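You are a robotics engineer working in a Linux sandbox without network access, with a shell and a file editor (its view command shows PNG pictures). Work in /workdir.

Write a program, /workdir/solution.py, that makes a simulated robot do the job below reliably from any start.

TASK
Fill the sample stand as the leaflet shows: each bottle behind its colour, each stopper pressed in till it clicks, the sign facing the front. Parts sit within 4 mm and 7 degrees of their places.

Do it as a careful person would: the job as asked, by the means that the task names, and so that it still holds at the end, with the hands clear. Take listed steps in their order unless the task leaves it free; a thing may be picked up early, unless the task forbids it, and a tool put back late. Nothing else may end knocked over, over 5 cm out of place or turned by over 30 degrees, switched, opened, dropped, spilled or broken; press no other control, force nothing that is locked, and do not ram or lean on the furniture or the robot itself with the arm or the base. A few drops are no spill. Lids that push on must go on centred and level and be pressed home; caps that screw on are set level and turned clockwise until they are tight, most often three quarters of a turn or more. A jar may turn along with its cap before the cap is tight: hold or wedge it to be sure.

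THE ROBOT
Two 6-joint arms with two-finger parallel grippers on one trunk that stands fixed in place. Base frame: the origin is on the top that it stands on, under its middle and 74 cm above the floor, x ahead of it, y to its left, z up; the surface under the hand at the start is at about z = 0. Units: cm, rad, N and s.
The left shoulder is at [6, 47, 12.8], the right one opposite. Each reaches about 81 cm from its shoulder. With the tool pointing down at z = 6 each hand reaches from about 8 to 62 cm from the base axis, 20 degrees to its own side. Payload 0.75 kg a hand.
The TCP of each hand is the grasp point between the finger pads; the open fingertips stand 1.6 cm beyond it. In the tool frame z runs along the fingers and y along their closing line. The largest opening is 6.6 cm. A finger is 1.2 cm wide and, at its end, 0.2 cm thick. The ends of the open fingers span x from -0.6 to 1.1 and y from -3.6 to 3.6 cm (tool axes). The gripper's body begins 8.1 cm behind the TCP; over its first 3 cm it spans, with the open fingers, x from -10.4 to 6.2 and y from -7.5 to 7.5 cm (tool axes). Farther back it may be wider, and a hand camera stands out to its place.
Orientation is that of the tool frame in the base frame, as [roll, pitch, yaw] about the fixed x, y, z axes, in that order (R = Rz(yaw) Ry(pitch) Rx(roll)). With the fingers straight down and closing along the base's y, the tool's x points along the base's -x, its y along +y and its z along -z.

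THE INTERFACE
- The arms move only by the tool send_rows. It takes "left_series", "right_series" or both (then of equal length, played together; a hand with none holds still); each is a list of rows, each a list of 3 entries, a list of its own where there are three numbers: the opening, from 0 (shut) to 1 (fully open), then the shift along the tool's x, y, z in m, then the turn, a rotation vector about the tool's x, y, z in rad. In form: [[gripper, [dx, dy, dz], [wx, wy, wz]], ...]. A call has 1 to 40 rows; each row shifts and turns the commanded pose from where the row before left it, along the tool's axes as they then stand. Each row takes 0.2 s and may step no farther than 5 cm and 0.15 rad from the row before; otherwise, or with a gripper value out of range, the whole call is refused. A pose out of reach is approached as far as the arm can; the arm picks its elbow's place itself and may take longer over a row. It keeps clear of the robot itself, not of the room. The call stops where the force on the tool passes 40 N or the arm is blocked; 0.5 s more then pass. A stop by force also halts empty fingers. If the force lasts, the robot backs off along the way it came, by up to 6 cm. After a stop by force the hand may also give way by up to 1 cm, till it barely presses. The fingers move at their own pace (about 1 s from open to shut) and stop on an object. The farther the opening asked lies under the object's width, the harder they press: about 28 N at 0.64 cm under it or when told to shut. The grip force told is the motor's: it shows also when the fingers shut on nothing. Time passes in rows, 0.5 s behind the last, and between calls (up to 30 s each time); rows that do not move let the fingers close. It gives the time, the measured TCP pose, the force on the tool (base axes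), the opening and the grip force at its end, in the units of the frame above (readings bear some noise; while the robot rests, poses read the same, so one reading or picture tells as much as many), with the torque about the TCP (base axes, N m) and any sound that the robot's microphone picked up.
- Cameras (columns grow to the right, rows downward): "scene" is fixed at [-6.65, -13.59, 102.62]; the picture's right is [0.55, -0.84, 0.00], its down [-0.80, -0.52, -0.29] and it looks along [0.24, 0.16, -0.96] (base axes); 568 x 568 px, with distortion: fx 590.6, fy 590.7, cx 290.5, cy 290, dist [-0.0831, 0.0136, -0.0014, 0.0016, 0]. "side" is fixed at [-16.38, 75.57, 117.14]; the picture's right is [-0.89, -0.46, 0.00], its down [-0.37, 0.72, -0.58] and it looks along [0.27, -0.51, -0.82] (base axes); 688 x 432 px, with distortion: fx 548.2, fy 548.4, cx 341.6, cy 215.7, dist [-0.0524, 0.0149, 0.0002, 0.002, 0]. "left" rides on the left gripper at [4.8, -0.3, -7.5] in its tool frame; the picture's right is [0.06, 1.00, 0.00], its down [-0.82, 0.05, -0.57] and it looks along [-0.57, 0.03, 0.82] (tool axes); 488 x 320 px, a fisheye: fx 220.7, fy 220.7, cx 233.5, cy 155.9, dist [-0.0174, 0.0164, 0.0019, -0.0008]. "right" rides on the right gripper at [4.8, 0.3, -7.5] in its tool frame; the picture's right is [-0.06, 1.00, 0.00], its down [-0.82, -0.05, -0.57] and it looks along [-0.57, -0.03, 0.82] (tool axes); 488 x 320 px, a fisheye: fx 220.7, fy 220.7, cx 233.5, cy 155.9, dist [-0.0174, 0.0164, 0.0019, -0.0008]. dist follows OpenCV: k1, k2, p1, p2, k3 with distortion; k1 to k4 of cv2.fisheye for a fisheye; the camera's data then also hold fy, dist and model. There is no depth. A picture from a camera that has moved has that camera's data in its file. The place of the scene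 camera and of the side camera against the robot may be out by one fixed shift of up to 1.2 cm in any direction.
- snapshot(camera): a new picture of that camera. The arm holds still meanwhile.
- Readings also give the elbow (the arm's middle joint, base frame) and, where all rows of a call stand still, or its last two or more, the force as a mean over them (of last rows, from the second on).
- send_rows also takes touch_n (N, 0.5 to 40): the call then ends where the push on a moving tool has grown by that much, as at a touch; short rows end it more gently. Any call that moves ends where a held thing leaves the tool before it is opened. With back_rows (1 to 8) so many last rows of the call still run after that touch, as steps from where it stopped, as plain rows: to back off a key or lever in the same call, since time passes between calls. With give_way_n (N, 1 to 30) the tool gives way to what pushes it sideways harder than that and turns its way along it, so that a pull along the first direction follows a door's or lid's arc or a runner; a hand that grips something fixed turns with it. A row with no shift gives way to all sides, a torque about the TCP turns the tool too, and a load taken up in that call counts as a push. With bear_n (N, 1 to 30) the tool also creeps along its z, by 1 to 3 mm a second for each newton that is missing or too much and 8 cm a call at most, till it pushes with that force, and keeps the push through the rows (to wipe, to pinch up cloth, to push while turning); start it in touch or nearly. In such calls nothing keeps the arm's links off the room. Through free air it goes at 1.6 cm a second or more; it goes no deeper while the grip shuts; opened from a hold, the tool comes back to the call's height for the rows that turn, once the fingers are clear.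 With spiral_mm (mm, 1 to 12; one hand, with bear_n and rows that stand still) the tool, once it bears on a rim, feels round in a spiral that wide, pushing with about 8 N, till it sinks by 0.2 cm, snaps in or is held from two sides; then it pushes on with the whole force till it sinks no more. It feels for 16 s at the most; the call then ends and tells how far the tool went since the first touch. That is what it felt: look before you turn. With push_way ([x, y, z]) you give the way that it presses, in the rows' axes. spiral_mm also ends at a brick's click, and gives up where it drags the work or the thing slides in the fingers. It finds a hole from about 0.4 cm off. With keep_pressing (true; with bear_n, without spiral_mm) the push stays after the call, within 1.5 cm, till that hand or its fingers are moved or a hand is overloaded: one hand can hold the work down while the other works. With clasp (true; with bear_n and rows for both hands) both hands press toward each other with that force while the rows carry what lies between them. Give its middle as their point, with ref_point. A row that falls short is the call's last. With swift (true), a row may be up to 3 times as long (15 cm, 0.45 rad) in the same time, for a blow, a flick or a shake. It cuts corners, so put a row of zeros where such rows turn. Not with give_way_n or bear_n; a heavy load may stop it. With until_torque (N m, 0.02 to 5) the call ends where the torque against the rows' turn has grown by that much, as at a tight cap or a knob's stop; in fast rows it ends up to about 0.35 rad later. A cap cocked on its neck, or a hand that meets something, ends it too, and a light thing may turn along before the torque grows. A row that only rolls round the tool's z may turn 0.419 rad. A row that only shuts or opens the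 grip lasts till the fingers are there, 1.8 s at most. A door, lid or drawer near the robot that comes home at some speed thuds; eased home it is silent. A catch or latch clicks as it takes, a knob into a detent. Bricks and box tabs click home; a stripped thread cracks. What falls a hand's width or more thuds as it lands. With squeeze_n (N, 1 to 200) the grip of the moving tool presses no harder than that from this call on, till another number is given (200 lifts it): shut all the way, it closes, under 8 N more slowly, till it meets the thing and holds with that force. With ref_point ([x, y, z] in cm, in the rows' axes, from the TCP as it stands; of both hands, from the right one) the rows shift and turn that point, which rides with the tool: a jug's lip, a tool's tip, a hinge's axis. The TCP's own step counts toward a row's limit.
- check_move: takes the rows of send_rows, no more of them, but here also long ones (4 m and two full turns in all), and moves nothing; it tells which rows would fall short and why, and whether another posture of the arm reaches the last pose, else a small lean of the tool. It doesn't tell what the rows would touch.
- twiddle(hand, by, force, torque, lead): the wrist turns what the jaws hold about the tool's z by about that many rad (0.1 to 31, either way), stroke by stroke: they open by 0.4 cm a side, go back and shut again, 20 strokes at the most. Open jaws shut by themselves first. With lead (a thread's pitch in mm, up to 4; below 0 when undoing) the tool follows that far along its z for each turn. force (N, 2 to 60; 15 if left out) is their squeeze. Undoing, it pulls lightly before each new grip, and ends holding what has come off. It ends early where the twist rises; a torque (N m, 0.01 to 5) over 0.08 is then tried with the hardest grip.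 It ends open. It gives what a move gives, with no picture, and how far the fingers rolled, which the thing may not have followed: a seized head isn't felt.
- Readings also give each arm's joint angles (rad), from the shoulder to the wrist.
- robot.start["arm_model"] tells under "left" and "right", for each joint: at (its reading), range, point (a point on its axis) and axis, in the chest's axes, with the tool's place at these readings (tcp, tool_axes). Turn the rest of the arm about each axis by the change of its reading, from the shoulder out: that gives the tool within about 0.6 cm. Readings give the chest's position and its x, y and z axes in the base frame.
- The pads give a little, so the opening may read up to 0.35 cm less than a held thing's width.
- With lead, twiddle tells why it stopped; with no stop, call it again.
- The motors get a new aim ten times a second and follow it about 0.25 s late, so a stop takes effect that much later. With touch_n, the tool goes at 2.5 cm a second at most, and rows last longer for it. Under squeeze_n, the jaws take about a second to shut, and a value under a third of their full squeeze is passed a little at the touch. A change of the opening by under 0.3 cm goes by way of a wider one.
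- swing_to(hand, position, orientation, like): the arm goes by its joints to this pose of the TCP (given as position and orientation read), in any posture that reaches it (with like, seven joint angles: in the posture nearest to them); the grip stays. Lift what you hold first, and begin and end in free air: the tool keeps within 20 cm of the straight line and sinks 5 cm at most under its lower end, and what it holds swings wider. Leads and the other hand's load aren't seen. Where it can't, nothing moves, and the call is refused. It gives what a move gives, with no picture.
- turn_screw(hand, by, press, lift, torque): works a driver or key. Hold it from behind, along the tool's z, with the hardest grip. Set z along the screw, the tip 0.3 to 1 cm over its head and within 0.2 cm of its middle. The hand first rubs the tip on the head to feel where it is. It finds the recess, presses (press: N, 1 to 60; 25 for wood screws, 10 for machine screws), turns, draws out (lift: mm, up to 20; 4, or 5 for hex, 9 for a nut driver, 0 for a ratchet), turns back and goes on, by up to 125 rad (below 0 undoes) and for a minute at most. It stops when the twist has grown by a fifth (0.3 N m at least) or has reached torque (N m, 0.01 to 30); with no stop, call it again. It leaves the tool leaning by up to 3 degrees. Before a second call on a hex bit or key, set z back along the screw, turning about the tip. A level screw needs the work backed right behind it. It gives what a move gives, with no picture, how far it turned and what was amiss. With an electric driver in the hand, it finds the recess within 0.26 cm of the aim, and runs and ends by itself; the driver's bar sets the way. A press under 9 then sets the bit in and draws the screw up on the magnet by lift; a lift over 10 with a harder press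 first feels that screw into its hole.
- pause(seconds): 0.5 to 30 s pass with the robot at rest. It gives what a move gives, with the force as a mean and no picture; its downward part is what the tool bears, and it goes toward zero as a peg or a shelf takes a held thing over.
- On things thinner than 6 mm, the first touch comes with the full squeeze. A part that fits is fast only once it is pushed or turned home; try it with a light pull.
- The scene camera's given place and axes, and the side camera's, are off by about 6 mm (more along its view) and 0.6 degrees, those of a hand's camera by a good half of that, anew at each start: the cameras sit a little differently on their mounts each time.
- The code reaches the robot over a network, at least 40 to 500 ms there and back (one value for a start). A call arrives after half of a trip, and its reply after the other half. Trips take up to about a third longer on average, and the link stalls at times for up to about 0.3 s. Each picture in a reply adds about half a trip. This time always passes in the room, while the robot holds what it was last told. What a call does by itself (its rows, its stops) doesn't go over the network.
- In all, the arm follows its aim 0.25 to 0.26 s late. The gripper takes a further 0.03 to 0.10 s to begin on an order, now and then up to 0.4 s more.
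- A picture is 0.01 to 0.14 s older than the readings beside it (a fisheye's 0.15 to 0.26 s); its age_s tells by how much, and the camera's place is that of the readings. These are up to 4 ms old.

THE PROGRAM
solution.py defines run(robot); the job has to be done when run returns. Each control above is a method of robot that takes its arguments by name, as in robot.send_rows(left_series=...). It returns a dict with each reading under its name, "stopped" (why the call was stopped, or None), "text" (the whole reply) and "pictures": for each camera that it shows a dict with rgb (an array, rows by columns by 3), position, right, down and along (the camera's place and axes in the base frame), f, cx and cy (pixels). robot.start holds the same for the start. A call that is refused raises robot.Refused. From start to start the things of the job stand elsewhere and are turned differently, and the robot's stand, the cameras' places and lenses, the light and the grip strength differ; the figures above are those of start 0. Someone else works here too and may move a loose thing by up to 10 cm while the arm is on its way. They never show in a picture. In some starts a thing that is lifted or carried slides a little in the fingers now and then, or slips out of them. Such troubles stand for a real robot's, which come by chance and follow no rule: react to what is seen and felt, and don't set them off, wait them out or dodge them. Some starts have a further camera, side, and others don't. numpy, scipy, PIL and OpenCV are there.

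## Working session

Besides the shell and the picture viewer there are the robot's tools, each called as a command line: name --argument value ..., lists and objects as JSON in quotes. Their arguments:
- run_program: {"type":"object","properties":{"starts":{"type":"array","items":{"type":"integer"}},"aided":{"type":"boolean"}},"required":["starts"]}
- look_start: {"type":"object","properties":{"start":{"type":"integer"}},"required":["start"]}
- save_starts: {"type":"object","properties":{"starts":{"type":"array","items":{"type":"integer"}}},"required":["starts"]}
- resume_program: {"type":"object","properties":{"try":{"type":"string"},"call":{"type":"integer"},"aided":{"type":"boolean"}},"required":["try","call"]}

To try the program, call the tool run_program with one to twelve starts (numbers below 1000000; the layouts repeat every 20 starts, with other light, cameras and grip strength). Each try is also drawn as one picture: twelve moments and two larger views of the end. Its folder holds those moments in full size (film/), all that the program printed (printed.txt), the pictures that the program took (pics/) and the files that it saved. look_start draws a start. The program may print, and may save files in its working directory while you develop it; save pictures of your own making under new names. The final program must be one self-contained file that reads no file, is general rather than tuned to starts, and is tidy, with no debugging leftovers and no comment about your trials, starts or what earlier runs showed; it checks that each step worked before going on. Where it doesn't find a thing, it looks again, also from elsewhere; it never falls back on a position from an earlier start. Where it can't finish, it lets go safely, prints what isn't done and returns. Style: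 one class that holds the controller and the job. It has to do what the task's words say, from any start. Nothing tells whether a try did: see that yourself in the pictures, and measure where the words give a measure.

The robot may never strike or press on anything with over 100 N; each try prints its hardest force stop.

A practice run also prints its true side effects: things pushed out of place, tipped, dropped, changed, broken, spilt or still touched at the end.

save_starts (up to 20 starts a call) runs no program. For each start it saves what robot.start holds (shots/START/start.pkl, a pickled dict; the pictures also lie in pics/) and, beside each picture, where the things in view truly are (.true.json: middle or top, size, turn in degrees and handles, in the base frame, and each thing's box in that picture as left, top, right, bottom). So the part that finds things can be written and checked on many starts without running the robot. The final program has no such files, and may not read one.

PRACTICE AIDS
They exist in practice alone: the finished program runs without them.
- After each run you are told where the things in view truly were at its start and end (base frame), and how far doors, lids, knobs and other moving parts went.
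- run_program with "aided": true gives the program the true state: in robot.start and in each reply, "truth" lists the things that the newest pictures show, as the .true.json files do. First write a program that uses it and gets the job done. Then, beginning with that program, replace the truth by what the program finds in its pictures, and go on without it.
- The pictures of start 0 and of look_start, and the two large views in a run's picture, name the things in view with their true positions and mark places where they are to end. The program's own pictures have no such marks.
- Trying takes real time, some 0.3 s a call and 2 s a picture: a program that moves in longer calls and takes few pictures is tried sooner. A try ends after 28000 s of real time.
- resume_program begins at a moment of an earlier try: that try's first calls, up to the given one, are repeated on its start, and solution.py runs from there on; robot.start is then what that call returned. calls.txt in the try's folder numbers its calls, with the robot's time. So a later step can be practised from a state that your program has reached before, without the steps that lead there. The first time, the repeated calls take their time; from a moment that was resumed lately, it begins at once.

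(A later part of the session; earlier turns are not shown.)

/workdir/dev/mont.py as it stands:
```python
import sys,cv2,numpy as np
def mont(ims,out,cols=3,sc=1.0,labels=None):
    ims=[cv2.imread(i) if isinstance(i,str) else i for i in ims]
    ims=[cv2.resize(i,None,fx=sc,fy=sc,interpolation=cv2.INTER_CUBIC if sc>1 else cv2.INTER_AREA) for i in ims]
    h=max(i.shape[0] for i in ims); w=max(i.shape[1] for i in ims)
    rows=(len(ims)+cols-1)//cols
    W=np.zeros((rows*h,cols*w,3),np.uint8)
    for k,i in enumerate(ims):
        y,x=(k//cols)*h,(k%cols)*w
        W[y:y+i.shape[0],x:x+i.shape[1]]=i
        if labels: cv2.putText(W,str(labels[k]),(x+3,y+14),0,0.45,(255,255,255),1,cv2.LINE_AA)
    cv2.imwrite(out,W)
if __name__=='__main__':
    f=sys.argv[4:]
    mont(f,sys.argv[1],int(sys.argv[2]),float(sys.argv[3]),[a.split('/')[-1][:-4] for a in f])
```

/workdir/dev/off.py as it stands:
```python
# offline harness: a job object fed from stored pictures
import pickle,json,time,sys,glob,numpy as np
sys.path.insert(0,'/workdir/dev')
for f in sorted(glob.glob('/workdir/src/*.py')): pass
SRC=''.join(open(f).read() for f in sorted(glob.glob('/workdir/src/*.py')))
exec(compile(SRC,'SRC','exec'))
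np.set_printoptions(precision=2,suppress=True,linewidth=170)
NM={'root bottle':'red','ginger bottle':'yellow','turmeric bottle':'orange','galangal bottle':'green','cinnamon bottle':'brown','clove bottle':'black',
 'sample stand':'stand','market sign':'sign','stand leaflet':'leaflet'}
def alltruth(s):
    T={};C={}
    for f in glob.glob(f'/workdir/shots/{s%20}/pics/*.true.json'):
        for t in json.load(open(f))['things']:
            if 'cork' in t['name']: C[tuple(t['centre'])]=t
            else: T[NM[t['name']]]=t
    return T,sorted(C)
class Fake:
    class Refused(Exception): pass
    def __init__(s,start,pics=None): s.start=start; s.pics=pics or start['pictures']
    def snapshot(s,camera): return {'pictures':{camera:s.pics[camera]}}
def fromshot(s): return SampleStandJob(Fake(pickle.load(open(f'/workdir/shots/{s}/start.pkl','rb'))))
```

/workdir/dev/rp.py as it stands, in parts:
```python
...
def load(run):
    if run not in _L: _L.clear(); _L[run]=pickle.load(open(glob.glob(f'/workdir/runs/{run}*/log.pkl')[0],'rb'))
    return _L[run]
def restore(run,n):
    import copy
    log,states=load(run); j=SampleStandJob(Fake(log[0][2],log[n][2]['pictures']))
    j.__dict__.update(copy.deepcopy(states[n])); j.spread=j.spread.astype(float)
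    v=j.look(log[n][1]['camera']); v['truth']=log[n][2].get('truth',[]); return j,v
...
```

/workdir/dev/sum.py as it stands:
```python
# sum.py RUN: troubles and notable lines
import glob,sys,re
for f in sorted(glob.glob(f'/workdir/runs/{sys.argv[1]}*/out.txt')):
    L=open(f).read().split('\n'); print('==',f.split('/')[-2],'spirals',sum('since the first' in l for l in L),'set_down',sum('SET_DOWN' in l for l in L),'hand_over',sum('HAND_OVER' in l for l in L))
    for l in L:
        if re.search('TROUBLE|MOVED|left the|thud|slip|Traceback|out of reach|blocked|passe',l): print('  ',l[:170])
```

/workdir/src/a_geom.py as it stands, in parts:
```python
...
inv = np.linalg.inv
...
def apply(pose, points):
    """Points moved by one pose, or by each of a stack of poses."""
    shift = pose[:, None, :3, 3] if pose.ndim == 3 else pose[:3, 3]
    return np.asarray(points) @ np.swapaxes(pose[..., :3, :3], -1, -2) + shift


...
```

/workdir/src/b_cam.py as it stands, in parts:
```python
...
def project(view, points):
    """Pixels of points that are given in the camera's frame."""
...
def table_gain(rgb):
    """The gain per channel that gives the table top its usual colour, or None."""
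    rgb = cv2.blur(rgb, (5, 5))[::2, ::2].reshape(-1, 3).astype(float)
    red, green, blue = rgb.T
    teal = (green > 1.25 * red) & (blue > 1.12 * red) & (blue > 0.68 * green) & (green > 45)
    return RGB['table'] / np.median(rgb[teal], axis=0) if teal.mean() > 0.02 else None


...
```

run_program --starts '[60,61,62,63,64,65,66,67,68,69,70,71]' --aided true

```text
start 60: the program ran to its end; ended at 832 s after 393 calls; force stops 0; side effects: none; picture: runs/019_start60/film.png
truly, at the start (base frame, cm): sample stand middle [22.5, 5.5, 2.0], turned -115.0 degrees; root bottle middle [38.9, 39.2, 4.1], turned 3.0 degrees; ginger bottle middle [24.3, 48.9, 4.1], turned 22.0 degrees; turmeric bottle middle [28.4, 29.1, 4.1], turned -13.0 degrees; galangal bottle middle [3.0, 29.1, 4.1], turned -30.0 degrees; cinnamon bottle middle [12.3, 27.1, 4.1], turned -13.0 degrees; clove bottle middle [36.7, 32.4, 4.1], turned 65.0 degrees; market sign middle [32.0, -27.0, 7.7], turned -90.0 degrees; cork stopper middle [15.2, -21.5, 2.0], turned -90.0 degrees; cork stopper middle [20.8, -21.5, 2.0], turned -90.0 degrees; cork stopper middle [15.2, -27.0, 2.0], turned -90.0 degrees; cork stopper middle [20.8, -27.0, 2.0], turned -90.0 degrees; cork stopper middle [15.2, -32.5, 2.0], turned -90.0 degrees; cork stopper middle [20.8, -32.5, 2.0], turned -90.0 degrees; stand leaflet middle [52.1, 3.3, 13.3], turned -88.0 degrees
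truly, at the end (base frame, cm): sample stand middle [22.5, 5.5, 2.0], turned -115.0 degrees; root bottle middle [27.4, 17.5, 5.5], turned -82.0 degrees; ginger bottle middle [25.2, 12.7, 5.5], turned -82.0 degrees; turmeric bottle middle [23.1, 8.1, 5.5], turned -67.0 degrees; galangal bottle middle [21.0, 3.3, 5.5], turned -25.0 degrees; cinnamon bottle middle [18.8, -1.3, 5.5], turned -38.0 degrees; clove bottle middle [16.6, -6.1, 5.5], turned -19.0 degrees; market sign middle [25.8, 4.1, 9.3], turned -115.0 degrees; cork stopper middle [16.6, -6.1, 9.8], turned -89.0 degrees; cork stopper middle [18.8, -1.3, 9.8], turned -85.0 degrees; cork stopper middle [21.0, 3.3, 9.8], turned -85.0 degrees; cork stopper middle [23.1, 8.1, 9.8], turned -85.0 degrees; cork stopper middle [25.2, 12.7, 9.8], turned 125.0 degrees; cork stopper middle [27.4, 17.5, 9.8], turned -112.0 degrees
the stand is filled
troubles 0 pics 99 calls 394 real 1469 cpu 71

start 61: the program ran to its end; ended at 860 s after 347 calls; force stops 0; side effects: none; picture: runs/019_start61/film.png
truly, at the start (base frame, cm): sample stand middle [29.7, 1.1, 2.0], turned -96.0 degrees; root bottle middle [38.4, 45.9, 4.1], turned -26.0 degrees; ginger bottle middle [23.7, 48.6, 4.1], turned -9.0 degrees; turmeric bottle middle [28.4, 23.4, 4.1], turned -7.0 degrees; galangal bottle middle [14.6, 34.5, 4.1], turned -17.0 degrees; cinnamon bottle middle [35.0, 26.8, 4.1], turned -34.0 degrees; clove bottle middle [31.6, 35.0, 4.1], turned 45.0 degrees; market sign middle [42.0, -27.0, 7.7], turned -90.0 degrees; cork stopper middle [25.2, -21.5, 2.0], turned -90.0 degrees; cork stopper middle [30.8, -21.5, 2.0], turned -90.0 degrees; cork stopper middle [25.2, -27.0, 2.0], turned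 -90.0 degrees; cork stopper middle [30.8, -27.0, 2.0], turned -90.0 degrees; cork stopper middle [25.2, -32.5, 2.0], turned -90.0 degrees; cork stopper middle [30.8, -32.5, 2.0], turned -90.0 degrees; stand leaflet middle [51.4, 19.5, 13.3], turned -96.0 degrees
truly, at the end (base frame, cm): sample stand middle [29.7, 1.1, 2.0], turned -96.0 degrees; root bottle middle [30.6, 14.1, 5.5], turned -81.0 degrees; ginger bottle middle [30.1, 8.9, 5.5], turned -135.0 degrees; turmeric bottle middle [29.4, 3.7, 5.5], turned -73.0 degrees; galangal bottle middle [28.8, -1.4, 5.5], turned 112.0 degrees; cinnamon bottle middle [28.3, -6.7, 5.5], turned -101.0 degrees; clove bottle middle [27.8, -11.8, 5.5], turned 61.0 degrees; market sign middle [33.3, 0.7, 9.3], turned -96.0 degrees; cork stopper middle [27.8, -11.8, 9.8], turned -82.0 degrees; cork stopper middle [28.3, -6.7, 9.8], turned -97.0 degrees; cork stopper middle [28.8, -1.4, 9.8], turned -68.0 degrees; cork stopper middle [29.4, 3.7, 9.8], turned -67.0 degrees; cork stopper middle [30.1, 8.9, 9.8], turned -112.0 degrees; cork stopper middle [30.6, 14.1, 9.8], turned -84.0 degrees
the stand is filled
troubles 0 pics 87 calls 348 real 1380 cpu 62

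start 62: the program ran to its end; ended at 793 s after 368 calls; force stops 0; side effects: none; picture: runs/019_start62/film.png
truly, at the start (base frame, cm): sample stand middle [28.9, 1.0, 2.0], turned -5.0 degrees; root bottle middle [27.6, 46.4, 4.1], turned 3.0 degrees; ginger bottle middle [28.9, 39.0, 4.1], turned 9.0 degrees; turmeric bottle middle [29.0, 12.4, 4.1], turned 34.0 degrees; galangal bottle middle [21.3, 25.2, 4.1], turned -13.0 degrees; cinnamon bottle middle [41.3, 16.6, 4.1], turned -168.0 degrees; clove bottle middle [48.0, 34.2, 4.1], turned -9.0 degrees; market sign middle [47.0, -32.0, 7.7], turned -90.0 degrees; cork stopper middle [30.2, -26.5, 2.0], turned -90.0 degrees; cork stopper middle [35.8, -26.5, 2.0], turned -90.0 degrees; cork stopper middle [30.2, -32.0, 2.0], turned -90.0 degrees; cork stopper middle [35.8, -32.0, 2.0], turned -90.0 degrees; cork stopper middle [30.2, -37.5, 2.0], turned -90.0 degrees; cork stopper middle [35.8, -37.5, 2.0], turned -90.0 degrees; stand leaflet middle [64.3, -2.9, 13.3], turned -86.0 degrees
truly, at the end (base frame, cm): sample stand middle [28.9, 1.0, 2.0], turned -5.0 degrees; root bottle middle [15.9, 1.5, 5.5], turned 29.0 degrees; ginger bottle middle [21.1, 1.0, 5.5], turned 4.0 degrees; turmeric bottle middle [26.4, 0.6, 5.5], turned 74.0 degrees; galangal bottle middle [31.6, 0.2, 5.5], turned 28.0 degrees; cinnamon bottle middle [36.8, -0.3, 5.5], turned -128.0 degrees; clove bottle middle [41.8, -0.8, 5.5], turned -13.0 degrees; market sign middle [29.1, 4.6, 9.3], turned -5.0 degrees; cork stopper middle [41.8, -0.8, 9.8], turned -80.0 degrees; cork stopper middle [36.8, -0.3, 9.8], turned -79.0 degrees; cork stopper middle [31.6, 0.2, 9.8], turned -94.0 degrees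; cork stopper middle [26.4, 0.6, 9.8], turned -125.0 degrees; cork stopper middle [21.1, 1.0, 9.8], turned -79.0 degrees; cork stopper middle [15.9, 1.5, 9.8], turned -157.0 degrees
the stand is filled
troubles 0 pics 97 calls 369 real 1379 cpu 80

start 63: the program ran to its end; ended at 683 s after 320 calls; force stops 0; side effects: none; picture: runs/019_start63/film.png
truly, at the start (base frame, cm): sample stand middle [30.7, 2.4, 2.0], turned 130.0 degrees; root bottle middle [38.9, 45.1, 4.1], turned -3.0 degrees; ginger bottle middle [26.1, 38.0, 4.1], turned -34.0 degrees; turmeric bottle middle [42.7, 27.5, 4.1], turned 0.0 degrees; galangal bottle middle [33.1, 38.1, 4.1], turned -22.0 degrees; cinnamon bottle middle [31.0, 26.4, 4.1], turned -19.0 degrees; clove bottle middle [40.2, 36.9, 4.1], turned 7.0 degrees; market sign middle [47.0, -32.0, 7.7], turned -90.0 degrees; cork stopper middle [30.2, -26.5, 2.0], turned -90.0 degrees; cork stopper middle [35.8, -26.5, 2.0], turned -90.0 degrees; cork stopper middle [30.2, -32.0, 2.0], turned -90.0 degrees; cork stopper middle [35.8, -32.0, 2.0], turned -90.0 degrees; cork stopper middle [30.2, -37.5, 2.0], turned -90.0 degrees; cork stopper middle [35.8, -37.5, 2.0], turned -90.0 degrees; stand leaflet middle [58.7, 14.5, 13.3], turned -96.0 degrees
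truly, at the end (base frame, cm): sample stand middle [30.7, 2.4, 2.0], turned 130.0 degrees; root bottle middle [39.6, -7.2, 5.5], turned -24.0 degrees; ginger bottle middle [36.3, -3.2, 5.5], turned -69.0 degrees; turmeric bottle middle [32.8, 0.8, 5.5], turned -34.0 degrees; galangal bottle middle [29.5, 4.7, 5.5], turned -72.0 degrees; cinnamon bottle middle [26.2, 8.8, 5.5], turned -39.0 degrees; clove bottle middle [22.9, 12.7, 5.5], turned -43.0 degrees; market sign middle [28.0, 0.1, 9.3], turned 130.0 degrees; cork stopper middle [22.9, 12.7, 9.8], turned 10.0 degrees; cork stopper middle [26.2, 8.8, 9.8], turned -19.0 degrees; cork stopper middle [29.5, 4.7, 9.8], turned -5.0 degrees; cork stopper middle [32.8, 0.8, 9.8], turned -5.0 degrees; cork stopper middle [36.3, -3.2, 9.8], turned -6.0 degrees; cork stopper middle [39.6, -7.2, 9.8], turned -81.0 degrees
the stand is filled
troubles 0 pics 83 calls 321 real 1192 cpu 57

start 64: the program ran to its end; ended at 759 s after 367 calls; force stops 0; side effects: none; picture: runs/019_start64/film.png
truly, at the start (base frame, cm): sample stand middle [37.1, -1.3, 2.0], turned 48.0 degrees; root bottle middle [44.2, 41.0, 4.1], turned -178.0 degrees; ginger bottle middle [23.2, 39.5, 4.1], turned -7.0 degrees; turmeric bottle middle [49.5, 23.7, 4.1], turned -13.0 degrees; galangal bottle middle [17.4, 30.2, 4.1], turned -6.0 degrees; cinnamon bottle middle [29.5, 19.6, 4.1], turned 28.0 degrees; clove bottle middle [43.4, 34.7, 4.1], turned 32.0 degrees; market sign middle [47.0, -32.0, 7.7], turned -90.0 degrees; cork stopper middle [30.2, -26.5, 2.0], turned -90.0 degrees; cork stopper middle [35.8, -26.5, 2.0], turned -90.0 degrees; cork stopper middle [30.2, -32.0, 2.0], turned -90.0 degrees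; cork stopper middle [35.8, -32.0, 2.0], turned -90.0 degrees; cork stopper middle [30.2, -37.5, 2.0], turned -90.0 degrees; cork stopper middle [35.8, -37.5, 2.0], turned -90.0 degrees; stand leaflet middle [64.4, 6.7, 13.3], turned -93.0 degrees
truly, at the end (base frame, cm): sample stand middle [37.1, -1.4, 2.0], turned 48.0 degrees; root bottle middle [28.9, -11.5, 5.5], turned 156.0 degrees; ginger bottle middle [32.4, -7.7, 5.5], turned 11.0 degrees; turmeric bottle middle [35.9, -3.9, 5.5], turned -55.0 degrees; galangal bottle middle [39.4, 0.1, 5.5], turned 28.0 degrees; cinnamon bottle middle [42.7, 4.1, 5.5], turned -14.0 degrees; clove bottle middle [46.4, 7.8, 5.5], turned -8.0 degrees; market sign middle [34.5, 1.1, 9.3], turned 48.0 degrees; cork stopper middle [46.4, 7.8, 9.8], turned -117.0 degrees; cork stopper middle [42.7, 4.1, 9.8], turned -41.0 degrees; cork stopper middle [39.4, 0.1, 9.8], turned -55.0 degrees; cork stopper middle [35.9, -3.9, 9.8], turned -103.0 degrees; cork stopper middle [32.4, -7.7, 9.8], turned -57.0 degrees; cork stopper middle [28.9, -11.5, 9.8], turned -102.0 degrees
the stand is filled
troubles 0 pics 90 calls 368 real 1311 cpu 59

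start 65: the program ran to its end; ended at 899 s after 381 calls; force stops 0; side effects: none; picture: runs/019_start65/film.png
truly, at the start (base frame, cm): sample stand middle [28.6, 6.7, 2.0], turned -4.0 degrees; root bottle middle [40.0, 55.5, 4.1], turned 34.0 degrees; ginger bottle middle [28.9, 53.3, 4.1], turned -16.0 degrees; turmeric bottle middle [36.9, 28.5, 4.1], turned -28.0 degrees; galangal bottle middle [20.3, 41.3, 4.1], turned 31.0 degrees; cinnamon bottle middle [19.7, 28.6, 4.1], turned -6.0 degrees; clove bottle middle [52.5, 36.3, 4.1], turned 13.0 degrees; market sign middle [47.0, -22.0, 7.7], turned -90.0 degrees; cork stopper middle [30.2, -16.5, 2.0], turned -90.0 degrees; cork stopper middle [35.8, -16.5, 2.0], turned -90.0 degrees; cork stopper middle [30.2, -22.0, 2.0], turned -90.0 degrees; cork stopper middle [35.8, -22.0, 2.0], turned -90.0 degrees; cork stopper middle [30.2, -27.5, 2.0], turned -90.0 degrees; cork stopper middle [35.8, -27.5, 2.0], turned -90.0 degrees; stand leaflet middle [64.6, 5.5, 13.3], turned -86.0 degrees
truly, at the end (base frame, cm): sample stand middle [28.5, 6.9, 2.0], turned -4.0 degrees; root bottle middle [15.5, 7.2, 5.5], turned -61.0 degrees; ginger bottle middle [20.7, 6.7, 5.5], turned -50.0 degrees; turmeric bottle middle [25.8, 6.5, 5.5], turned -17.0 degrees; galangal bottle middle [31.1, 6.2, 5.5], turned 85.0 degrees; cinnamon bottle middle [36.2, 5.9, 5.5], turned 34.0 degrees; clove bottle middle [41.4, 5.4, 5.5], turned 24.0 degrees; market sign middle [28.6, 10.5, 9.3], turned -4.0 degrees; cork stopper middle [41.4, 5.4, 9.8], turned -33.0 degrees; cork stopper middle [36.2, 5.9, 9.8], turned -139.0 degrees; cork stopper middle [31.1, 6.2, 9.8], turned -107.0 degrees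; cork stopper middle [25.8, 6.5, 9.8], turned -107.0 degrees; cork stopper middle [20.7, 6.7, 9.8], turned -106.0 degrees; cork stopper middle [15.5, 7.2, 9.8], turned -29.0 degrees
the stand is filled
troubles 0 pics 91 calls 382 real 1506 cpu 75

start 66: the program ran to its end; ended at 1130 s after 452 calls; force stops 0; side effects: none; picture: runs/019_start66/film.png
truly, at the start (base frame, cm): sample stand middle [33.4, 2.4, 2.0], turned 48.0 degrees; root bottle middle [49.1, 42.9, 4.1], turned 80.0 degrees; ginger bottle middle [21.5, 41.5, 4.1], turned 3.0 degrees; turmeric bottle middle [40.5, 28.1, 4.1], turned 40.0 degrees; galangal bottle middle [24.5, 32.3, 4.1], turned -108.0 degrees; cinnamon bottle middle [33.9, 26.8, 4.1], turned -46.0 degrees; clove bottle middle [38.0, 35.7, 4.1], turned 175.0 degrees; market sign middle [47.0, -32.0, 7.7], turned -90.0 degrees; cork stopper middle [30.2, -26.5, 2.0], turned -90.0 degrees; cork stopper middle [35.8, -26.5, 2.0], turned -90.0 degrees; cork stopper middle [30.2, -32.0, 2.0], turned -90.0 degrees; cork stopper middle [35.8, -32.0, 2.0], turned -90.0 degrees; cork stopper middle [30.2, -37.5, 2.0], turned -90.0 degrees; cork stopper middle [35.8, -37.5, 2.0], turned -90.0 degrees; stand leaflet middle [64.1, 1.8, 13.3], turned -86.0 degrees
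truly, at the end (base frame, cm): sample stand middle [33.4, 2.4, 2.0], turned 48.0 degrees; root bottle middle [25.1, -7.7, 5.5], turned 8.0 degrees; ginger bottle middle [18.1, 50.7, 1.7], turned 4.0 degrees; turmeric bottle middle [32.1, 0.1, 5.5], turned -62.0 degrees; galangal bottle middle [35.6, 3.9, 5.5], turned 178.0 degrees; cinnamon bottle middle [39.1, 7.8, 5.5], turned -118.0 degrees; clove bottle middle [42.6, 11.6, 5.5], turned 87.0 degrees; market sign middle [30.7, 4.8, 9.3], turned 48.0 degrees; cork stopper middle [42.6, 11.6, 9.8], turned -136.0 degrees; cork stopper middle [39.1, 7.8, 9.8], turned -104.0 degrees; cork stopper middle [35.6, 3.9, 9.8], turned -89.0 degrees; cork stopper middle [32.1, 0.1, 9.8], turned -89.0 degrees; cork stopper middle [30.2, -37.5, 2.0], turned -90.0 degrees; cork stopper middle [25.1, -7.7, 9.8], turned -90.0 degrees
not done: yellow, stopper 2
troubles 6 pics 130 calls 453 real 1788 cpu 128

start 67: the program ran to its end; ended at 90 s after 39 calls; force stops 0; side effects: none; picture: runs/019_start67/film.png
truly, at the start (base frame, cm): sample stand middle [27.3, 13.9, 2.0], turned -86.0 degrees; root bottle middle [41.3, 53.4, 4.1], turned 3.0 degrees; ginger bottle middle [15.8, 58.1, 4.1], turned -10.0 degrees; turmeric bottle middle [34.3, 38.7, 4.1], turned 0.0 degrees; galangal bottle middle [20.1, 35.3, 4.1], turned -19.0 degrees; cinnamon bottle middle [23.0, 44.0, 4.1], turned 2.0 degrees; clove bottle middle [30.8, 45.1, 4.1], turned -157.0 degrees; market sign middle [42.0, -17.0, 7.7], turned -90.0 degrees; cork stopper middle [25.2, -11.5, 2.0], turned -90.0 degrees; cork stopper middle [30.8, -11.5, 2.0], turned -90.0 degrees; cork stopper middle [25.2, -17.0, 2.0], turned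 -90.0 degrees; cork stopper middle [30.8, -17.0, 2.0], turned -90.0 degrees; cork stopper middle [25.2, -22.5, 2.0], turned -90.0 degrees; cork stopper middle [30.8, -22.5, 2.0], turned -90.0 degrees; stand leaflet middle [53.9, 24.4, 13.3], turned -100.0 degrees
truly, at the end (base frame, cm): sample stand middle [27.3, 13.9, 2.0], turned -86.0 degrees; root bottle middle [41.3, 53.4, 4.1], turned 3.0 degrees; ginger bottle middle [15.8, 58.1, 4.1], turned -10.0 degrees; turmeric bottle middle [34.3, 38.7, 4.1], turned 0.0 degrees; galangal bottle middle [20.1, 35.3, 4.1], turned -19.0 degrees; cinnamon bottle middle [23.0, 44.0, 4.1], turned 2.0 degrees; clove bottle middle [30.8, 45.1, 4.1], turned -157.0 degrees; market sign middle [42.0, -17.0, 7.7], turned -90.0 degrees; cork stopper middle [25.2, -11.5, 2.0], turned -90.0 degrees; cork stopper middle [30.8, -11.5, 2.0], turned -90.0 degrees; cork stopper middle [25.2, -17.0, 2.0], turned -90.0 degrees; cork stopper middle [30.8, -17.0, 2.0], turned -90.0 degrees; cork stopper middle [25.2, -22.5, 2.0], turned -90.0 degrees; cork stopper middle [30.8, -22.5, 2.0], turned -90.0 degrees
not done: red, yellow, orange, green, brown, black, stopper 1, stopper 2, stopper 3, stopper 4, stopper 5, stopper 6, sign
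troubles 2 pics 17 calls 40 real 154 cpu 17

start 68: the program ran to its end; ended at 963 s after 407 calls; force stops 0; side effects: none; picture: runs/019_start68/film.png
truly, at the start (base frame, cm): sample stand middle [25.8, 5.8, 2.0], turned -97.0 degrees; root bottle middle [37.4, 54.3, 4.1], turned 17.0 degrees; ginger bottle middle [25.5, 53.8, 4.1], turned -6.0 degrees; turmeric bottle middle [28.1, 37.7, 4.1], turned -6.0 degrees; galangal bottle middle [8.8, 33.4, 4.1], turned 40.0 degrees; cinnamon bottle middle [18.3, 35.8, 4.1], turned -11.0 degrees; clove bottle middle [22.7, 43.5, 4.1], turned -84.0 degrees; market sign middle [37.0, -22.0, 7.7], turned -90.0 degrees; cork stopper middle [20.2, -16.5, 2.0], turned -90.0 degrees; cork stopper middle [25.8, -16.5, 2.0], turned -90.0 degrees; cork stopper middle [20.2, -22.0, 2.0], turned -90.0 degrees; cork stopper middle [25.8, -22.0, 2.0], turned -90.0 degrees; cork stopper middle [20.2, -27.5, 2.0], turned -90.0 degrees; cork stopper middle [25.8, -27.5, 2.0], turned -90.0 degrees; stand leaflet middle [51.5, 23.4, 13.3], turned -83.0 degrees
truly, at the end (base frame, cm): sample stand middle [25.8, 5.8, 2.0], turned -97.0 degrees; root bottle middle [26.8, 18.6, 5.5], turned -50.0 degrees; ginger bottle middle [26.2, 13.6, 5.5], turned -102.0 degrees; turmeric bottle middle [25.5, 8.3, 5.5], turned -57.0 degrees; galangal bottle middle [24.9, 3.4, 5.5], turned -12.0 degrees; cinnamon bottle middle [24.3, -1.9, 5.5], turned -78.0 degrees; clove bottle middle [23.6, -7.1, 5.5], turned 74.0 degrees; market sign middle [29.4, 5.3, 9.3], turned -97.0 degrees; cork stopper middle [23.6, -7.1, 9.8], turned -68.0 degrees; cork stopper middle [24.3, -1.9, 9.8], turned -98.0 degrees; cork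 stopper middle [24.9, 3.4, 9.8], turned -83.0 degrees; cork stopper middle [25.5, 8.3, 9.8], turned -98.0 degrees; cork stopper middle [26.2, 13.6, 9.8], turned -128.0 degrees; cork stopper middle [26.8, 18.6, 9.8], turned 157.0 degrees
the stand is filled
troubles 0 pics 101 calls 408 real 1572 cpu 78

start 69: the program ran to its end; ended at 874 s after 410 calls; force stops 0; side effects: none; picture: runs/019_start69/film.png
truly, at the start (base frame, cm): sample stand middle [30.7, -11.7, 2.0], turned 144.0 degrees; root bottle middle [43.2, 27.8, 4.1], turned -21.0 degrees; ginger bottle middle [20.1, 37.3, 4.1], turned 37.0 degrees; turmeric bottle middle [33.5, 19.7, 4.1], turned -39.0 degrees; galangal bottle middle [15.7, 26.5, 4.1], turned 80.0 degrees; cinnamon bottle middle [37.3, 6.0, 4.1], turned -157.0 degrees; clove bottle middle [35.0, 32.8, 4.1], turned 4.0 degrees; market sign middle [42.0, -37.0, 7.7], turned -90.0 degrees; cork stopper middle [25.2, -31.5, 2.0], turned -90.0 degrees; cork stopper middle [30.8, -31.5, 2.0], turned -90.0 degrees; cork stopper middle [25.2, -37.0, 2.0], turned -90.0 degrees; cork stopper middle [30.8, -37.0, 2.0], turned -90.0 degrees; cork stopper middle [25.2, -42.5, 2.0], turned -90.0 degrees; cork stopper middle [30.8, -42.5, 2.0], turned -90.0 degrees; stand leaflet middle [59.4, -2.5, 13.3], turned -90.0 degrees
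truly, at the end (base frame, cm): sample stand middle [30.6, -11.5, 2.0], turned 145.0 degrees; root bottle middle [41.7, -18.5, 5.5], turned 124.0 degrees; ginger bottle middle [37.3, -15.6, 5.5], turned -165.0 degrees; turmeric bottle middle [33.1, -12.4, 5.5], turned -90.0 degrees; galangal bottle middle [29.0, -9.5, 5.5], turned 14.0 degrees; cinnamon bottle middle [24.7, -6.4, 5.5], turned -163.0 degrees; clove bottle middle [20.5, -3.4, 5.5], turned -32.0 degrees; market sign middle [28.6, -14.4, 9.3], turned 145.0 degrees; cork stopper middle [20.5, -3.4, 9.8], turned -21.0 degrees; cork stopper middle [24.7, -6.4, 9.8], turned -50.0 degrees; cork stopper middle [29.0, -9.5, 9.8], turned -6.0 degrees; cork stopper middle [33.1, -12.4, 9.8], turned -66.0 degrees; cork stopper middle [37.3, -15.6, 9.8], turned -96.0 degrees; cork stopper middle [41.7, -18.5, 9.8], turned -126.0 degrees
the stand is filled
troubles 0 pics 96 calls 411 real 1537 cpu 69

start 70: the program ran to its end; ended at 888 s after 391 calls; force stops 0; side effects: none; picture: runs/019_start70/film.png
truly, at the start (base frame, cm): sample stand middle [31.9, 17.4, 2.0], turned 19.0 degrees; root bottle middle [48.7, 56.2, 4.1], turned -47.0 degrees; ginger bottle middle [22.7, 52.0, 4.1], turned -1.0 degrees; turmeric bottle middle [26.0, 32.3, 4.1], turned -24.0 degrees; galangal bottle middle [42.4, 34.4, 4.1], turned -15.0 degrees; cinnamon bottle middle [35.1, 41.0, 4.1], turned -32.0 degrees; clove bottle middle [40.1, 50.8, 4.1], turned 27.0 degrees; market sign middle [47.0, -17.0, 7.7], turned -90.0 degrees; cork stopper middle [30.2, -11.5, 2.0], turned -90.0 degrees; cork stopper middle [35.8, -11.5, 2.0], turned -90.0 degrees; cork stopper middle [30.2, -17.0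, 2.0], turned -90.0 degrees; cork stopper middle [35.8, -17.0, 2.0], turned -90.0 degrees; cork stopper middle [30.2, -22.5, 2.0], turned -90.0 degrees; cork stopper middle [35.8, -22.5, 2.0], turned -90.0 degrees; stand leaflet middle [64.5, 19.9, 13.3], turned -92.0 degrees
truly, at the end (base frame, cm): sample stand middle [31.9, 17.4, 2.0], turned 19.0 degrees; root bottle middle [19.8, 12.6, 5.5], turned -133.0 degrees; ginger bottle middle [24.7, 14.4, 5.5], turned -27.0 degrees; turmeric bottle middle [29.7, 16.0, 5.5], turned 9.0 degrees; galangal bottle middle [34.6, 17.6, 5.5], turned 4.0 degrees; cinnamon bottle middle [39.6, 19.2, 5.5], turned -12.0 degrees; clove bottle middle [44.5, 20.9, 5.5], turned 31.0 degrees; market sign middle [30.8, 20.8, 9.3], turned 19.0 degrees; cork stopper middle [44.5, 20.9, 9.8], turned -11.0 degrees; cork stopper middle [39.6, 19.2, 9.8], turned -27.0 degrees; cork stopper middle [34.6, 17.6, 9.8], turned 49.0 degrees; cork stopper middle [29.7, 16.0, 9.8], turned 3.0 degrees; cork stopper middle [24.7, 14.4, 9.8], turned 48.0 degrees; cork stopper middle [19.8, 12.6, 9.8], turned -26.0 degrees
the stand is filled
troubles 0 pics 96 calls 392 real 1463 cpu 86

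start 71: the program ran to its end; ended at 744 s after 357 calls; force stops 0; side effects: none; picture: runs/019_start71/film.png
truly, at the start (base frame, cm): sample stand middle [30.1, 2.7, 2.0], turned -147.0 degrees; root bottle middle [52.4, 32.6, 4.1], turned -4.0 degrees; ginger bottle middle [21.1, 39.8, 4.1], turned 14.0 degrees; turmeric bottle middle [42.1, 25.7, 4.1], turned 66.0 degrees; galangal bottle middle [32.5, 33.7, 4.1], turned 57.0 degrees; cinnamon bottle middle [34.7, 24.7, 4.1], turned -130.0 degrees; clove bottle middle [46.4, 32.4, 4.1], turned 23.0 degrees; market sign middle [47.0, -32.0, 7.7], turned -90.0 degrees; cork stopper middle [30.2, -26.5, 2.0], turned -90.0 degrees; cork stopper middle [35.8, -26.5, 2.0], turned -90.0 degrees; cork stopper middle [30.2, -32.0, 2.0], turned -90.0 degrees; cork stopper middle [35.8, -32.0, 2.0], turned -90.0 degrees; cork stopper middle [30.2, -37.5, 2.0], turned -90.0 degrees; cork stopper middle [35.8, -37.5, 2.0], turned -90.0 degrees; stand leaflet middle [60.5, 0.0, 13.3], turned -90.0 degrees
truly, at the end (base frame, cm): sample stand middle [30.1, 2.7, 2.0], turned -147.0 degrees; root bottle middle [40.7, 10.3, 5.5], turned -31.0 degrees; ginger bottle middle [36.3, 7.6, 5.5], turned -147.0 degrees; turmeric bottle middle [32.0, 4.7, 5.5], turned 69.0 degrees; galangal bottle middle [27.7, 1.8, 5.5], turned 90.0 degrees; cinnamon bottle middle [23.3, -1.1, 5.5], turned 144.0 degrees; clove bottle middle [18.9, -3.9, 5.5], turned -94.0 degrees; market sign middle [32.1, -0.2, 9.3], turned -147.0 degrees; cork stopper middle [18.9, -3.9, 9.8], turned -72.0 degrees; cork stopper middle [23.3, -1.1, 9.8], turned -87.0 degrees; cork stopper middle [27.7, 1.8, 9.8], turned -57.0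 degrees; cork stopper middle [32.0, 4.7, 9.8], turned -27.0 degrees; cork stopper middle [36.3, 7.6, 9.8], turned -87.0 degrees; cork stopper middle [40.7, 10.3, 9.8], turned -88.0 degrees
the stand is filled
troubles 0 pics 92 calls 358 real 1355 cpu 61
```

```bash
cd /workdir && python dev/sum.py 019; echo; cut -c1-200 runs/019_start67/out.txt
```

```text
== 019_start60 spirals 1 set_down 2 hand_over 0
== 019_start61 spirals 0 set_down 1 hand_over 0
== 019_start62 spirals 0 set_down 0 hand_over 1
   [321]     l sign ok 44/0.77 23/0.42 18/0.55 23/0.41 23/0.43 42/0.72 23/0.82 21/0.34 11/0.48 19/0.30 d=0.26 MOVED  err [-1.72 0.12 -0.08] tilt 0.9/0 dyaw 1.1
== 019_start63 spirals 1 set_down 0 hand_over 0
== 019_start64 spirals 3 set_down 1 hand_over 0
== 019_start65 spirals 2 set_down 0 hand_over 1
== 019_start66 spirals 0 set_down 1 hand_over 0
        [57] heard: thud | stopped in row 10 (left hand): the held thing left the tool
   [57] TROUBLE yellow has slipped out of the fingers
   [62] TROUBLE yellow is out of reach
   [65] TROUBLE yellow is out of reach
   [68] TROUBLE yellow is out of reach
   [93] TROUBLE not found: yellow
   [119] TROUBLE not found: yellow
   [158]     l green ok 93/0.89 93/0.89 39/0.36 43/0.43 93/0.89 36/0.37 49/0.48 41/0.47 11/0.24 12/0.27 d=0.40 MOVED  err [0.19 0.66 0.07] tilt 0.0/0
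   [367]     r stand ok 35/0.71 d=0.79 MOVED  err [-0.62 0.12 0.0] tilt 0.2/0 dyaw 1.3
   [371]     l stand ok 83/0.88 d=0.81 MOVED  err [0.11 0.49 0.01] tilt 0.2/0 dyaw 0.4
   [371]     l sign ok 84/0.71 67/0.58 68/0.59 84/0.72 91/0.81 83/0.70 36/0.34 18/0.17 17/0.19 13/0.14 d=0.25 MOVED  err [0.06 0.68 0.07] tilt 1.1/1 dyaw 0.4
   [386]     l sign ok 93/0.82 93/0.82 15/0.21 68/0.55 92/0.81 67/0.54 26/0.25 25/0.23 17/0.18 14/0.14 d=0.58 MOVED  err [-0.18 0.19 -0.4] tilt 0.6/0 dyaw 0.3
   [390]     l sign ok 78/0.62 65/0.54 24/0.30 78/0.63 48/0.41 80/0.64 28/0.25 33/0.28 11/0.12 14/0.14 d=0.56 MOVED  err [0.19 0.43 -0.0] tilt 0.2/0 dyaw 0.8
== 019_start67 spirals 0 set_down 0 hand_over 0
   [18] TROUBLE the right camera could not be calibrated
   [37] TROUBLE the right camera could not be calibrated
== 019_start68 spirals 1 set_down 1 hand_over 0
== 019_start69 spirals 1 set_down 2 hand_over 0
== 019_start70 spirals 1 set_down 3 hand_over 1
== 019_start71 spirals 0 set_down 0 hand_over 0
   [69]     l yellow ok 47/0.59 34/0.35 24/0.34 22/0.31 24/0.41 33/0.39 38/0.38 19/0.44 17/0.41 18/0.38 d=0.36 MOVED  err [0.75 -0.8 0.01] tilt 4.1/5
   [98]     l orange ok 75/0.76 41/0.39 37/0.33 76/0.77 43/0.41 28/0.65 81/0.80 41/0.42 16/0.35 31/0.50 d=0.42 MOVED  err [0.55 -0.81 0.27] tilt 2.8/2

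[0] FIND stand leaflet tray sign red yellow orange green brown black t=0.0
[3]       search stand 0.85 [26.06 14.84 -85.7]
[3]     s stand ok 380/0.88 d=0.02   err [-1.26 0.96 0.0] tilt 0.0/0 dyaw 0.4
[3]       search tray 0.92 [27.25 -16.0 90.74]
[3]       search leaflet 0.74 [52.18 24.75 -99.82]
[3]       search sign 0.45 [41.6 -15.5 90.0]
[3]     s sign ok 65/0.69 d=0.34   err [-0.16 1.26 -0.0] tilt 0.0/0 dyaw -179.7
[3]     s yellow ok 80/0.70 d=0.08   err [-1.73 1.08 -0.0] tilt 0.0/0
[3]     s black FAIL 18/0.25 d=0.00   err [-17.65 3.65 0.0] tilt 0.0/0
[3]     s orange ok 101/0.83 d=0.16   err [-1.68 1.24 0.0] tilt 0.0/0
[3]     s green ok 108/0.89 d=0.06   err [-1.69 1.17 0.0] tilt 0.0/0
[3]     s brown ok 94/0.77 d=0.07   err [-1.66 1.23 0.0] tilt 0.0/0
[3]     s red ok 93/0.76 d=0.14   err [-1.81 1.33 0.0] tilt 0.0/0
[4]       search stand 0.81 [26.69 14.47 -85.61]
[4]     s stand ok 376/0.96 375/0.96 d=0.10   err [-1.41 1.28 -0.0] tilt 0.0/0 dyaw 0.4
[4]       search tray 0.90 [26.75 -15.87 90.06]
[4]     s black ok 92/0.74 d=0.67   err [-1.58 1.39 -0.0] tilt 0.0/0
[5]     fingers True 71/0.77
[8]     fingers True 92/1.00
[8]       search stand 0.09 [26.98 10.33 -89.9]
[8]     r stand FAIL 120/0.31 d=0.00   err [-1.38 1.37 0.0] tilt 0.0/0 dyaw 0.4
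[8]       search stand 0.09 [26.98 10.33 -89.9]
[8]     r stand FAIL 120/0.31 d=0.00   err [-1.38 1.37 0.0] tilt 0.0/0 dyaw 0.4
[10]     fingers True 91/0.99
[10]       search stand 0.05 [26.97 12.27 -90.64]
[10]     r stand FAIL 121/0.33 d=0.00   err [-1.38 1.37 0.0] tilt 0.0/0 dyaw 0.4
[10]       search stand 0.05 [26.97 12.27 -90.64]
[10]     r stand FAIL 121/0.33 d=0.00   err [-1.38 1.37 0.0] tilt 0.0/0 dyaw 0.4
[12]     fingers True 90/0.98
[12]       search stand 0.12 [27.42 10.77 -90.58]
[12]     r stand FAIL 99/0.28 d=0.00   err [-1.38 1.37 0.0] tilt 0.0/0 dyaw 0.4
[12]       search stand 0.12 [27.42 10.77 -90.58]
[12]     r stand FAIL 99/0.28 d=0.00   err [-1.38 1.37 0.0] tilt 0.0/0 dyaw 0.4
[14]     fingers True 89/0.97
[14]       search stand 0.17 [27.27 12.87 -85.6]
[14]     r stand FAIL 88/0.27 d=0.00   err [-1.38 1.37 0.0] tilt 0.0/0 dyaw 0.4
[14]       search stand 0.17 [27.27 12.87 -85.6]
[14]     r stand FAIL 88/0.27 d=0.00   err [-1.38 1.37 0.0] tilt 0.0/0 dyaw 0.4
[16]     fingers True 83/0.90
[16]       search stand 0.10 [27.12 11.07 -89.9]
[16]     r stand FAIL 143/0.35 d=0.00   err [-1.38 1.37 0.0] tilt 0.0/0 dyaw 0.4
[16]       search stand 0.10 [27.12 11.07 -89.9]
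[16]     r stand FAIL 143/0.35 d=0.00   err [-1.38 1.37 0.0] tilt 0.0/0 dyaw 0.4
[18]     fingers True 88/0.96
[18]       search stand 0.15 [26.67 12.43 -86.29]
[18]     r stand FAIL 126/0.34 d=0.00   err [-1.38 1.37 0.0] tilt 0.0/0 dyaw 0.4
[18]       search stand 0.15 [26.67 12.43 -86.34]
[18]     r stand FAIL 126/0.34 d=0.00   err [-1.38 1.37 0.0] tilt 0.0/0 dyaw 0.4
[18] TROUBLE the right camera could not be calibrated
[18] RECOVER t=42.8
[20] FIND t=45.5
[23]       search stand 0.85 [25.92 15.27 -85.6]
[23]     s stand ok 381/0.88 381/0.88 d=0.00   err [-1.38 1.37 0.0] tilt 0.0/0 dyaw 0.4
[23]       search tray 0.92 [27.12 -15.5 90.74]
[24]     fingers True 71/0.77
[27]     fingers True 92/1.00
[27]       search stand 0.15 [26.96 11.07 -87.03]
[27]     r stand FAIL 139/0.36 d=0.00   err [-1.38 1.37 0.0] tilt 0.0/0 dyaw 0.4
[27]       search stand 0.15 [26.96 11.07 -87.03]
[27]     r stand FAIL 139/0.36 d=0.00   err [-1.38 1.37 0.0] tilt 0.0/0 dyaw 0.4
[29]     fingers True 89/0.97
[29]       search stand 0.03 [26.52 11.97 -84.17]
[29]     r stand FAIL 89/0.24 d=0.00   err [-1.38 1.37 0.0] tilt 0.0/0 dyaw 0.4
[29]       search stand 0.03 [26.52 11.97 -84.17]
[29]     r stand FAIL 89/0.24 d=0.00   err [-1.38 1.37 0.0] tilt 0.0/0 dyaw 0.4
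[31]     fingers True 91/0.99
[31]       search stand 0.08 [27.42 10.77 -90.58]
[31]     r stand FAIL 103/0.29 d=0.00   err [-1.38 1.37 0.0] tilt 0.0/0 dyaw 0.4
[31]       search stand 0.08 [27.42 10.77 -90.64]
[31]     r stand FAIL 103/0.29 d=0.00   err [-1.38 1.37 0.0] tilt 0.0/0 dyaw 0.4
[33]     fingers True 92/1.00
[33]       search stand 0.13 [27.42 12.72 -86.34]
[33]     r stand FAIL 86/0.26 d=0.00   err [-1.38 1.37 0.0] tilt 0.0/0 dyaw 0.4
[33]       search stand 0.13 [27.42 12.72 -86.34]
[33]     r stand FAIL 86/0.26 d=0.00   err [-1.38 1.37 0.0] tilt 0.0/0 dyaw 0.4
[35]     fingers True 83/0.90
[35]       search stand 0.10 [26.82 11.07 -87.78]
[35]     r stand FAIL 113/0.31 d=0.00   err [-1.38 1.37 0.0] tilt 0.0/0 dyaw 0.4
[35]       search stand 0.10 [26.82 11.07 -87.78]
[35]     r stand FAIL 113/0.31 d=0.00   err [-1.38 1.37 0.0] tilt 0.0/0 dyaw 0.4
[37]     fingers True 87/0.95
[37]       search stand 0.08 [26.96 10.03 -89.9]
[37]     r stand FAIL 114/0.31 d=0.00   err [-1.38 1.37 0.0] tilt 0.0/0 dyaw 0.4
[37]       search stand 0.08 [26.96 10.03 -89.9]
[37]     r stand FAIL 114/0.31 d=0.00   err [-1.38 1.37 0.0] tilt 0.0/0 dyaw 0.4
[37] TROUBLE the right camera could not be calibrated
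```

```bash
cd /workdir && awk '/FETCH yellow/{f=1} /FETCH orange/{f=0} f' runs/019_start66/out.txt | cut -c1-200 | head -120
```

```text
[48] FETCH yellow t=136.7
[50]     l yellow ok 88/0.79 88/0.79 d=0.05   err [-0.29 0.39 -0.0] tilt 0.0/0
[50]     l orange ok 62/0.93 62/0.93 d=0.00   err [-0.17 0.55 -0.0] tilt 0.0/0
[50]     l green ok 104/0.87 104/0.87 d=0.01   err [-0.2 0.33 -0.0] tilt 0.0/0
[50]     l brown ok 97/0.79 96/0.78 d=0.01   err [-0.1 0.45 0.0] tilt 0.0/0
[50]     l black ok 86/0.70 86/0.70 d=0.01   err [-0.28 0.46 0.0] tilt 0.0/0
[50] GRASP left yellow [21.67 41.4 5.62 -0.79 0.4] t=144.4
[52]   settled in 1 [0.07 0.02 -0.07]
[53]     l yellow ok 45/0.70 d=0.01   err [-0.28 0.34 -0.0] tilt 0.0/0
[54]   lowered left 0.00 F [0.2 -0.8 2.4]
[56] DELIVER left yellow t=160.3
     [57] heard: thud | stopped in row 10 (left hand): the held thing left the tool
[57] TROUBLE yellow has slipped out of the fingers
[57] RECOVER t=163.1
[60] FETCH yellow t=168.9
[60] FIND yellow t=168.9
[62]       search stand 0.86 [33.53 2.82 48.65]
[62]     s stand ok 367/0.95 367/0.95 d=0.02   err [0.12 0.43 0.0] tilt 0.1/0 dyaw 0.6
[62]       search tray 0.92 [33.75 -31.51 90.06]
[62]     s yellow FAIL 44/0.39 d=0.00   err [-0.45 1.27 2.4] tilt 0.0/90
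[62]     s yellow ok 44/0.66 d=0.29   err [-0.59 0.22 -0.22] tilt 90.0/90
[62] FETCH yellow t=173.8
[62] TROUBLE yellow is out of reach
[62] RECOVER t=173.8
[64] FETCH yellow t=180.2
[64] FIND yellow t=180.2
[65]       search stand 0.86 [33.53 2.87 48.64]
[65]     s stand ok 367/0.95 367/0.95 d=0.00   err [0.13 0.47 0.0] tilt 0.1/0 dyaw 0.6
[65]       search tray 0.91 [33.87 -31.51 90.74]
[65]     s yellow FAIL 42/0.37 d=0.00   err [-0.45 1.27 2.4] tilt 0.0/90
[65]     s yellow ok 43/0.64 d=0.83   err [-0.69 0.94 -0.77] tilt 90.0/90
[65] FETCH yellow t=180.2
[65] TROUBLE yellow is out of reach
[65] RECOVER t=180.2
[67] FETCH yellow t=186.6
[67] FIND yellow t=186.6
[68]       search stand 0.86 [33.53 2.99 48.61]
[68]     s stand ok 367/0.95 367/0.95 d=0.00   err [0.14 0.59 0.0] tilt 0.1/0 dyaw 0.6
[68]       search tray 0.92 [33.87 -31.38 90.0]
[68]     s yellow FAIL 40/0.35 d=0.00   err [-0.38 1.43 2.4] tilt 0.0/90
[68]     s yellow ok 44/0.66 d=0.85   err [-0.26 0.24 0.77] tilt 90.0/90
[68] FETCH yellow t=186.6
[68] TROUBLE yellow is out of reach
[68] RECOVER t=186.6
[70] FETCH yellow t=193.1
[70] FIND yellow t=193.1
[71]       search stand 0.86 [33.59 2.93 48.61]
[71]     s stand ok 366/0.94 366/0.94 d=0.00   err [0.19 0.53 0.0] tilt 0.1/0 dyaw 0.6
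[71]       search tray 0.92 [33.87 -31.5 90.74]
[71]     s yellow FAIL 41/0.36 d=0.00   err [-0.37 1.35 2.4] tilt 0.0/90
[71]     s yellow FAIL 17/0.25 d=0.00   err [0.25 0.35 0.02] tilt 90.0/90
[72]       search stand 0.66 [33.59 2.93 47.87]
[72]     s stand ok 356/0.99 355/0.99 d=0.00   err [0.19 0.53 0.0] tilt 0.1/0 dyaw 0.6
[72]       search tray 0.82 [33.75 -31.76 92.18]
[72]     s yellow FAIL 24/0.39 d=0.00   err [0.14 0.04 0.02] tilt 90.0/90
[74]       search stand 0.29 [32.99 2.63 53.63]
[74]     l stand ok 124/0.93 d=0.00   err [0.19 0.53 0.0] tilt 0.1/0 dyaw 0.6
[74]       search tray 0.00 None
[76]       search stand 0.38 [33.14 3.38 45.73]
[76]     l stand ok 170/0.98 170/0.98 d=0.00   err [0.19 0.53 0.0] tilt 0.1/0 dyaw 0.6
[76]       search tray 0.00 None
[78]       search stand 0.31 [33.89 2.19 47.85]
[78]     l stand ok 171/0.96 173/0.95 d=0.00   err [0.19 0.53 0.0] tilt 0.1/0 dyaw 0.6
[78]       search tray 0.57 [33.62 -31.01 92.92]
[80]       search stand 0.00 None
[80]     l stand FAIL 0/0.00 d=0.00   err [0.19 0.53 0.0] tilt 0.1/0 dyaw 0.6
[80]       search tray 0.00 None
[82]       search stand 0.67 [33.74 2.93 48.6]
[82]     l stand ok 320/0.95 320/0.95 d=0.00   err [0.19 0.53 0.01] tilt 0.1/0 dyaw 0.6
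[82]       search tray 0.72 [33.88 -31.51 92.18]
[85]       search stand 0.11 [36.14 1.13 35.02]
[85]     r stand ok 108/0.86 d=0.01   err [0.18 0.53 0.01] tilt 0.1/0 dyaw 0.6
[85]       search tray 0.91 [33.62 -31.5 88.57]
[87]       search stand 0.24 [31.02 3.53 59.36]
[87]     r stand ok 84/0.91 d=0.00   err [0.18 0.53 0.01] tilt 0.1/0 dyaw 0.6
[87]       search tray 0.62 [34.0 -31.13 90.74]
[89]       search stand 0.56 [33.58 3.08 49.28]
[89]     r stand ok 333/0.94 333/0.94 d=0.01   err [0.17 0.53 0.01] tilt 0.1/0 dyaw 0.6
[89]       search tray 0.69 [33.62 -31.51 90.06]
[91]       search stand 0.00 None
[91]     r stand FAIL 0/0.00 d=0.00   err [0.17 0.53 0.01] tilt 0.1/0 dyaw 0.6
[91]       search tray 0.60 [33.75 -32.01 89.31]
[93]       search stand 0.60 [33.27 2.48 49.25]
[93]     r stand ok 287/0.93 286/0.93 d=0.00   err [0.17 0.53 0.01] tilt 0.1/0 dyaw 0.6
[93]       search tray 0.07 [44.12 -25.75 55.68]
[93] TROUBLE not found: yellow
[93] RECOVER t=273.5
[95] FETCH yellow t=278.2
[95] FIND yellow t=278.2
[97]       search stand 0.86 [33.57 2.93 48.57]
[97]     s stand ok 367/0.95 367/0.95 d=0.00   err [0.17 0.53 0.01] tilt 0.1/0 dyaw 0.6
[97]       search tray 0.92 [33.87 -31.13 90.0]
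[97]     s yellow FAIL 42/0.37 d=0.00   err [-0.37 1.35 2.4] tilt 0.0/90
[97]     s yellow FAIL 21/0.31 d=0.00   err [0.25 0.42 0.02] tilt 90.0/90
[98]       search stand 0.66 [33.57 2.93 47.88]
[98]     s stand ok 355/0.99 356/0.99 d=0.00   err [0.17 0.53 0.01] tilt 0.1/0 dyaw 0.6
[98]       search tray 0.82 [33.75 -31.76 92.18]
[98]     s yellow FAIL 27/0.44 d=0.00   err [0.07 0.04 0.02] tilt 90.0/90
[100]       search stand 0.31 [33.27 2.93 53.54]
[100]     l stand ok 135/0.91 134/0.91 d=0.00   err [0.17 0.53 0.0] tilt 0.1/0 dyaw 0.6
[100]       search tray 0.00 None
[102]       search stand 0.38 [33.12 3.23 45.69]
[102]     l stand ok 172/0.96 172/0.96 d=0.00   err [0.17 0.53 0.01] tilt 0.1/0 dyaw 0.6
[102]       search tray 0.00 None
[104]       search stand 0.32 [33.27 2.33 49.99]
[104]     l stand ok 175/0.96 176/0.96 d=0.00   err [0.17 0.53 0.01] tilt 0.1/0 dyaw 0.6
[104]       search tray 0.57 [33.63 -31.0 92.18]
[106]       search stand 0.00 None
[106]     l stand FAIL 0/0.00 d=0.00   err [0.17 0.53 0.01] tilt 0.1/0 dyaw 0.6
[106]       search tray 0.00 None
[108]       search stand 0.68 [33.86 3.08 48.56]
[108]     l stand ok 320/0.96 319/0.96 d=0.00   err [0.17 0.53 0.01] tilt 0.1/0 dyaw 0.6
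[108]       search tray 0.72 [33.75 -31.63 92.18]
[111]       search stand 0.07 [36.12 1.43 24.9]
[111]     r stand ok 102/0.85 d=0.00   err [0.17 0.53 0.01] tilt 0.1/0 dyaw 0.6
[111]       search tray 0.92 [33.38 -31.5 90.0]
[113]       search stand 0.24 [31.01 3.67 62.14]
[113]     r stand ok 83/0.90 d=0.00   err [0.17 0.53 0.01] tilt 0.1/0 dyaw 0.6
[113]       search tray 0.64 [34.25 -31.13 89.31]
[115]       search stand 0.57 [33.57 3.08 48.56]
```

```bash
cd /workdir && cat > /tmp/p.py <<'EOF'
exec(open('/workdir/dev/rp.py').read().split("if __name__")[0])
ims=[];lab=[]
for run,n in (('019_start67',8),('019_start67',12),('019_start66',62),('019_start66',72)):
    log,_=load(run); c=log[n][1]['camera']; rgb=log[n][2]['pictures'][c]['rgb']; print(run,n,c,table_gain(rgb))
    j,v=restore(run,n)
    a=rgb[...,::-1]; b=np.clip(v['image'],0,255).astype(np.uint8)[...,::-1]
    if run.endswith('66'):
        t=[t for t in log[62][2]['truth'] if 'ginger' in t['name']][0]; p=project(v,apply(inv(v['pose']),t['centre'])).astype(int)
        x=max(p[0]-80,0); y=max(p[1]-55,0); a=cv2.resize(b[y:y+107,x:x+163],(488,320),interpolation=cv2.INTER_CUBIC); ims+=[a]; lab+=[f'{run} {n}']
    else: ims+=[a,b]; lab+=[f'{run} {n} raw','balanced']
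mont(ims,'/workdir/v/a.png',2,1.4,lab)
EOF
python /tmp/p.py
```

```text
019_start67 8 right [0.5  0.58 0.55]
019_start67 12 right [0.54 0.62 0.59]
019_start66 62 scene [0.86 0.95 0.93]
019_start66 72 side [0.88 1.02 1.03]
```

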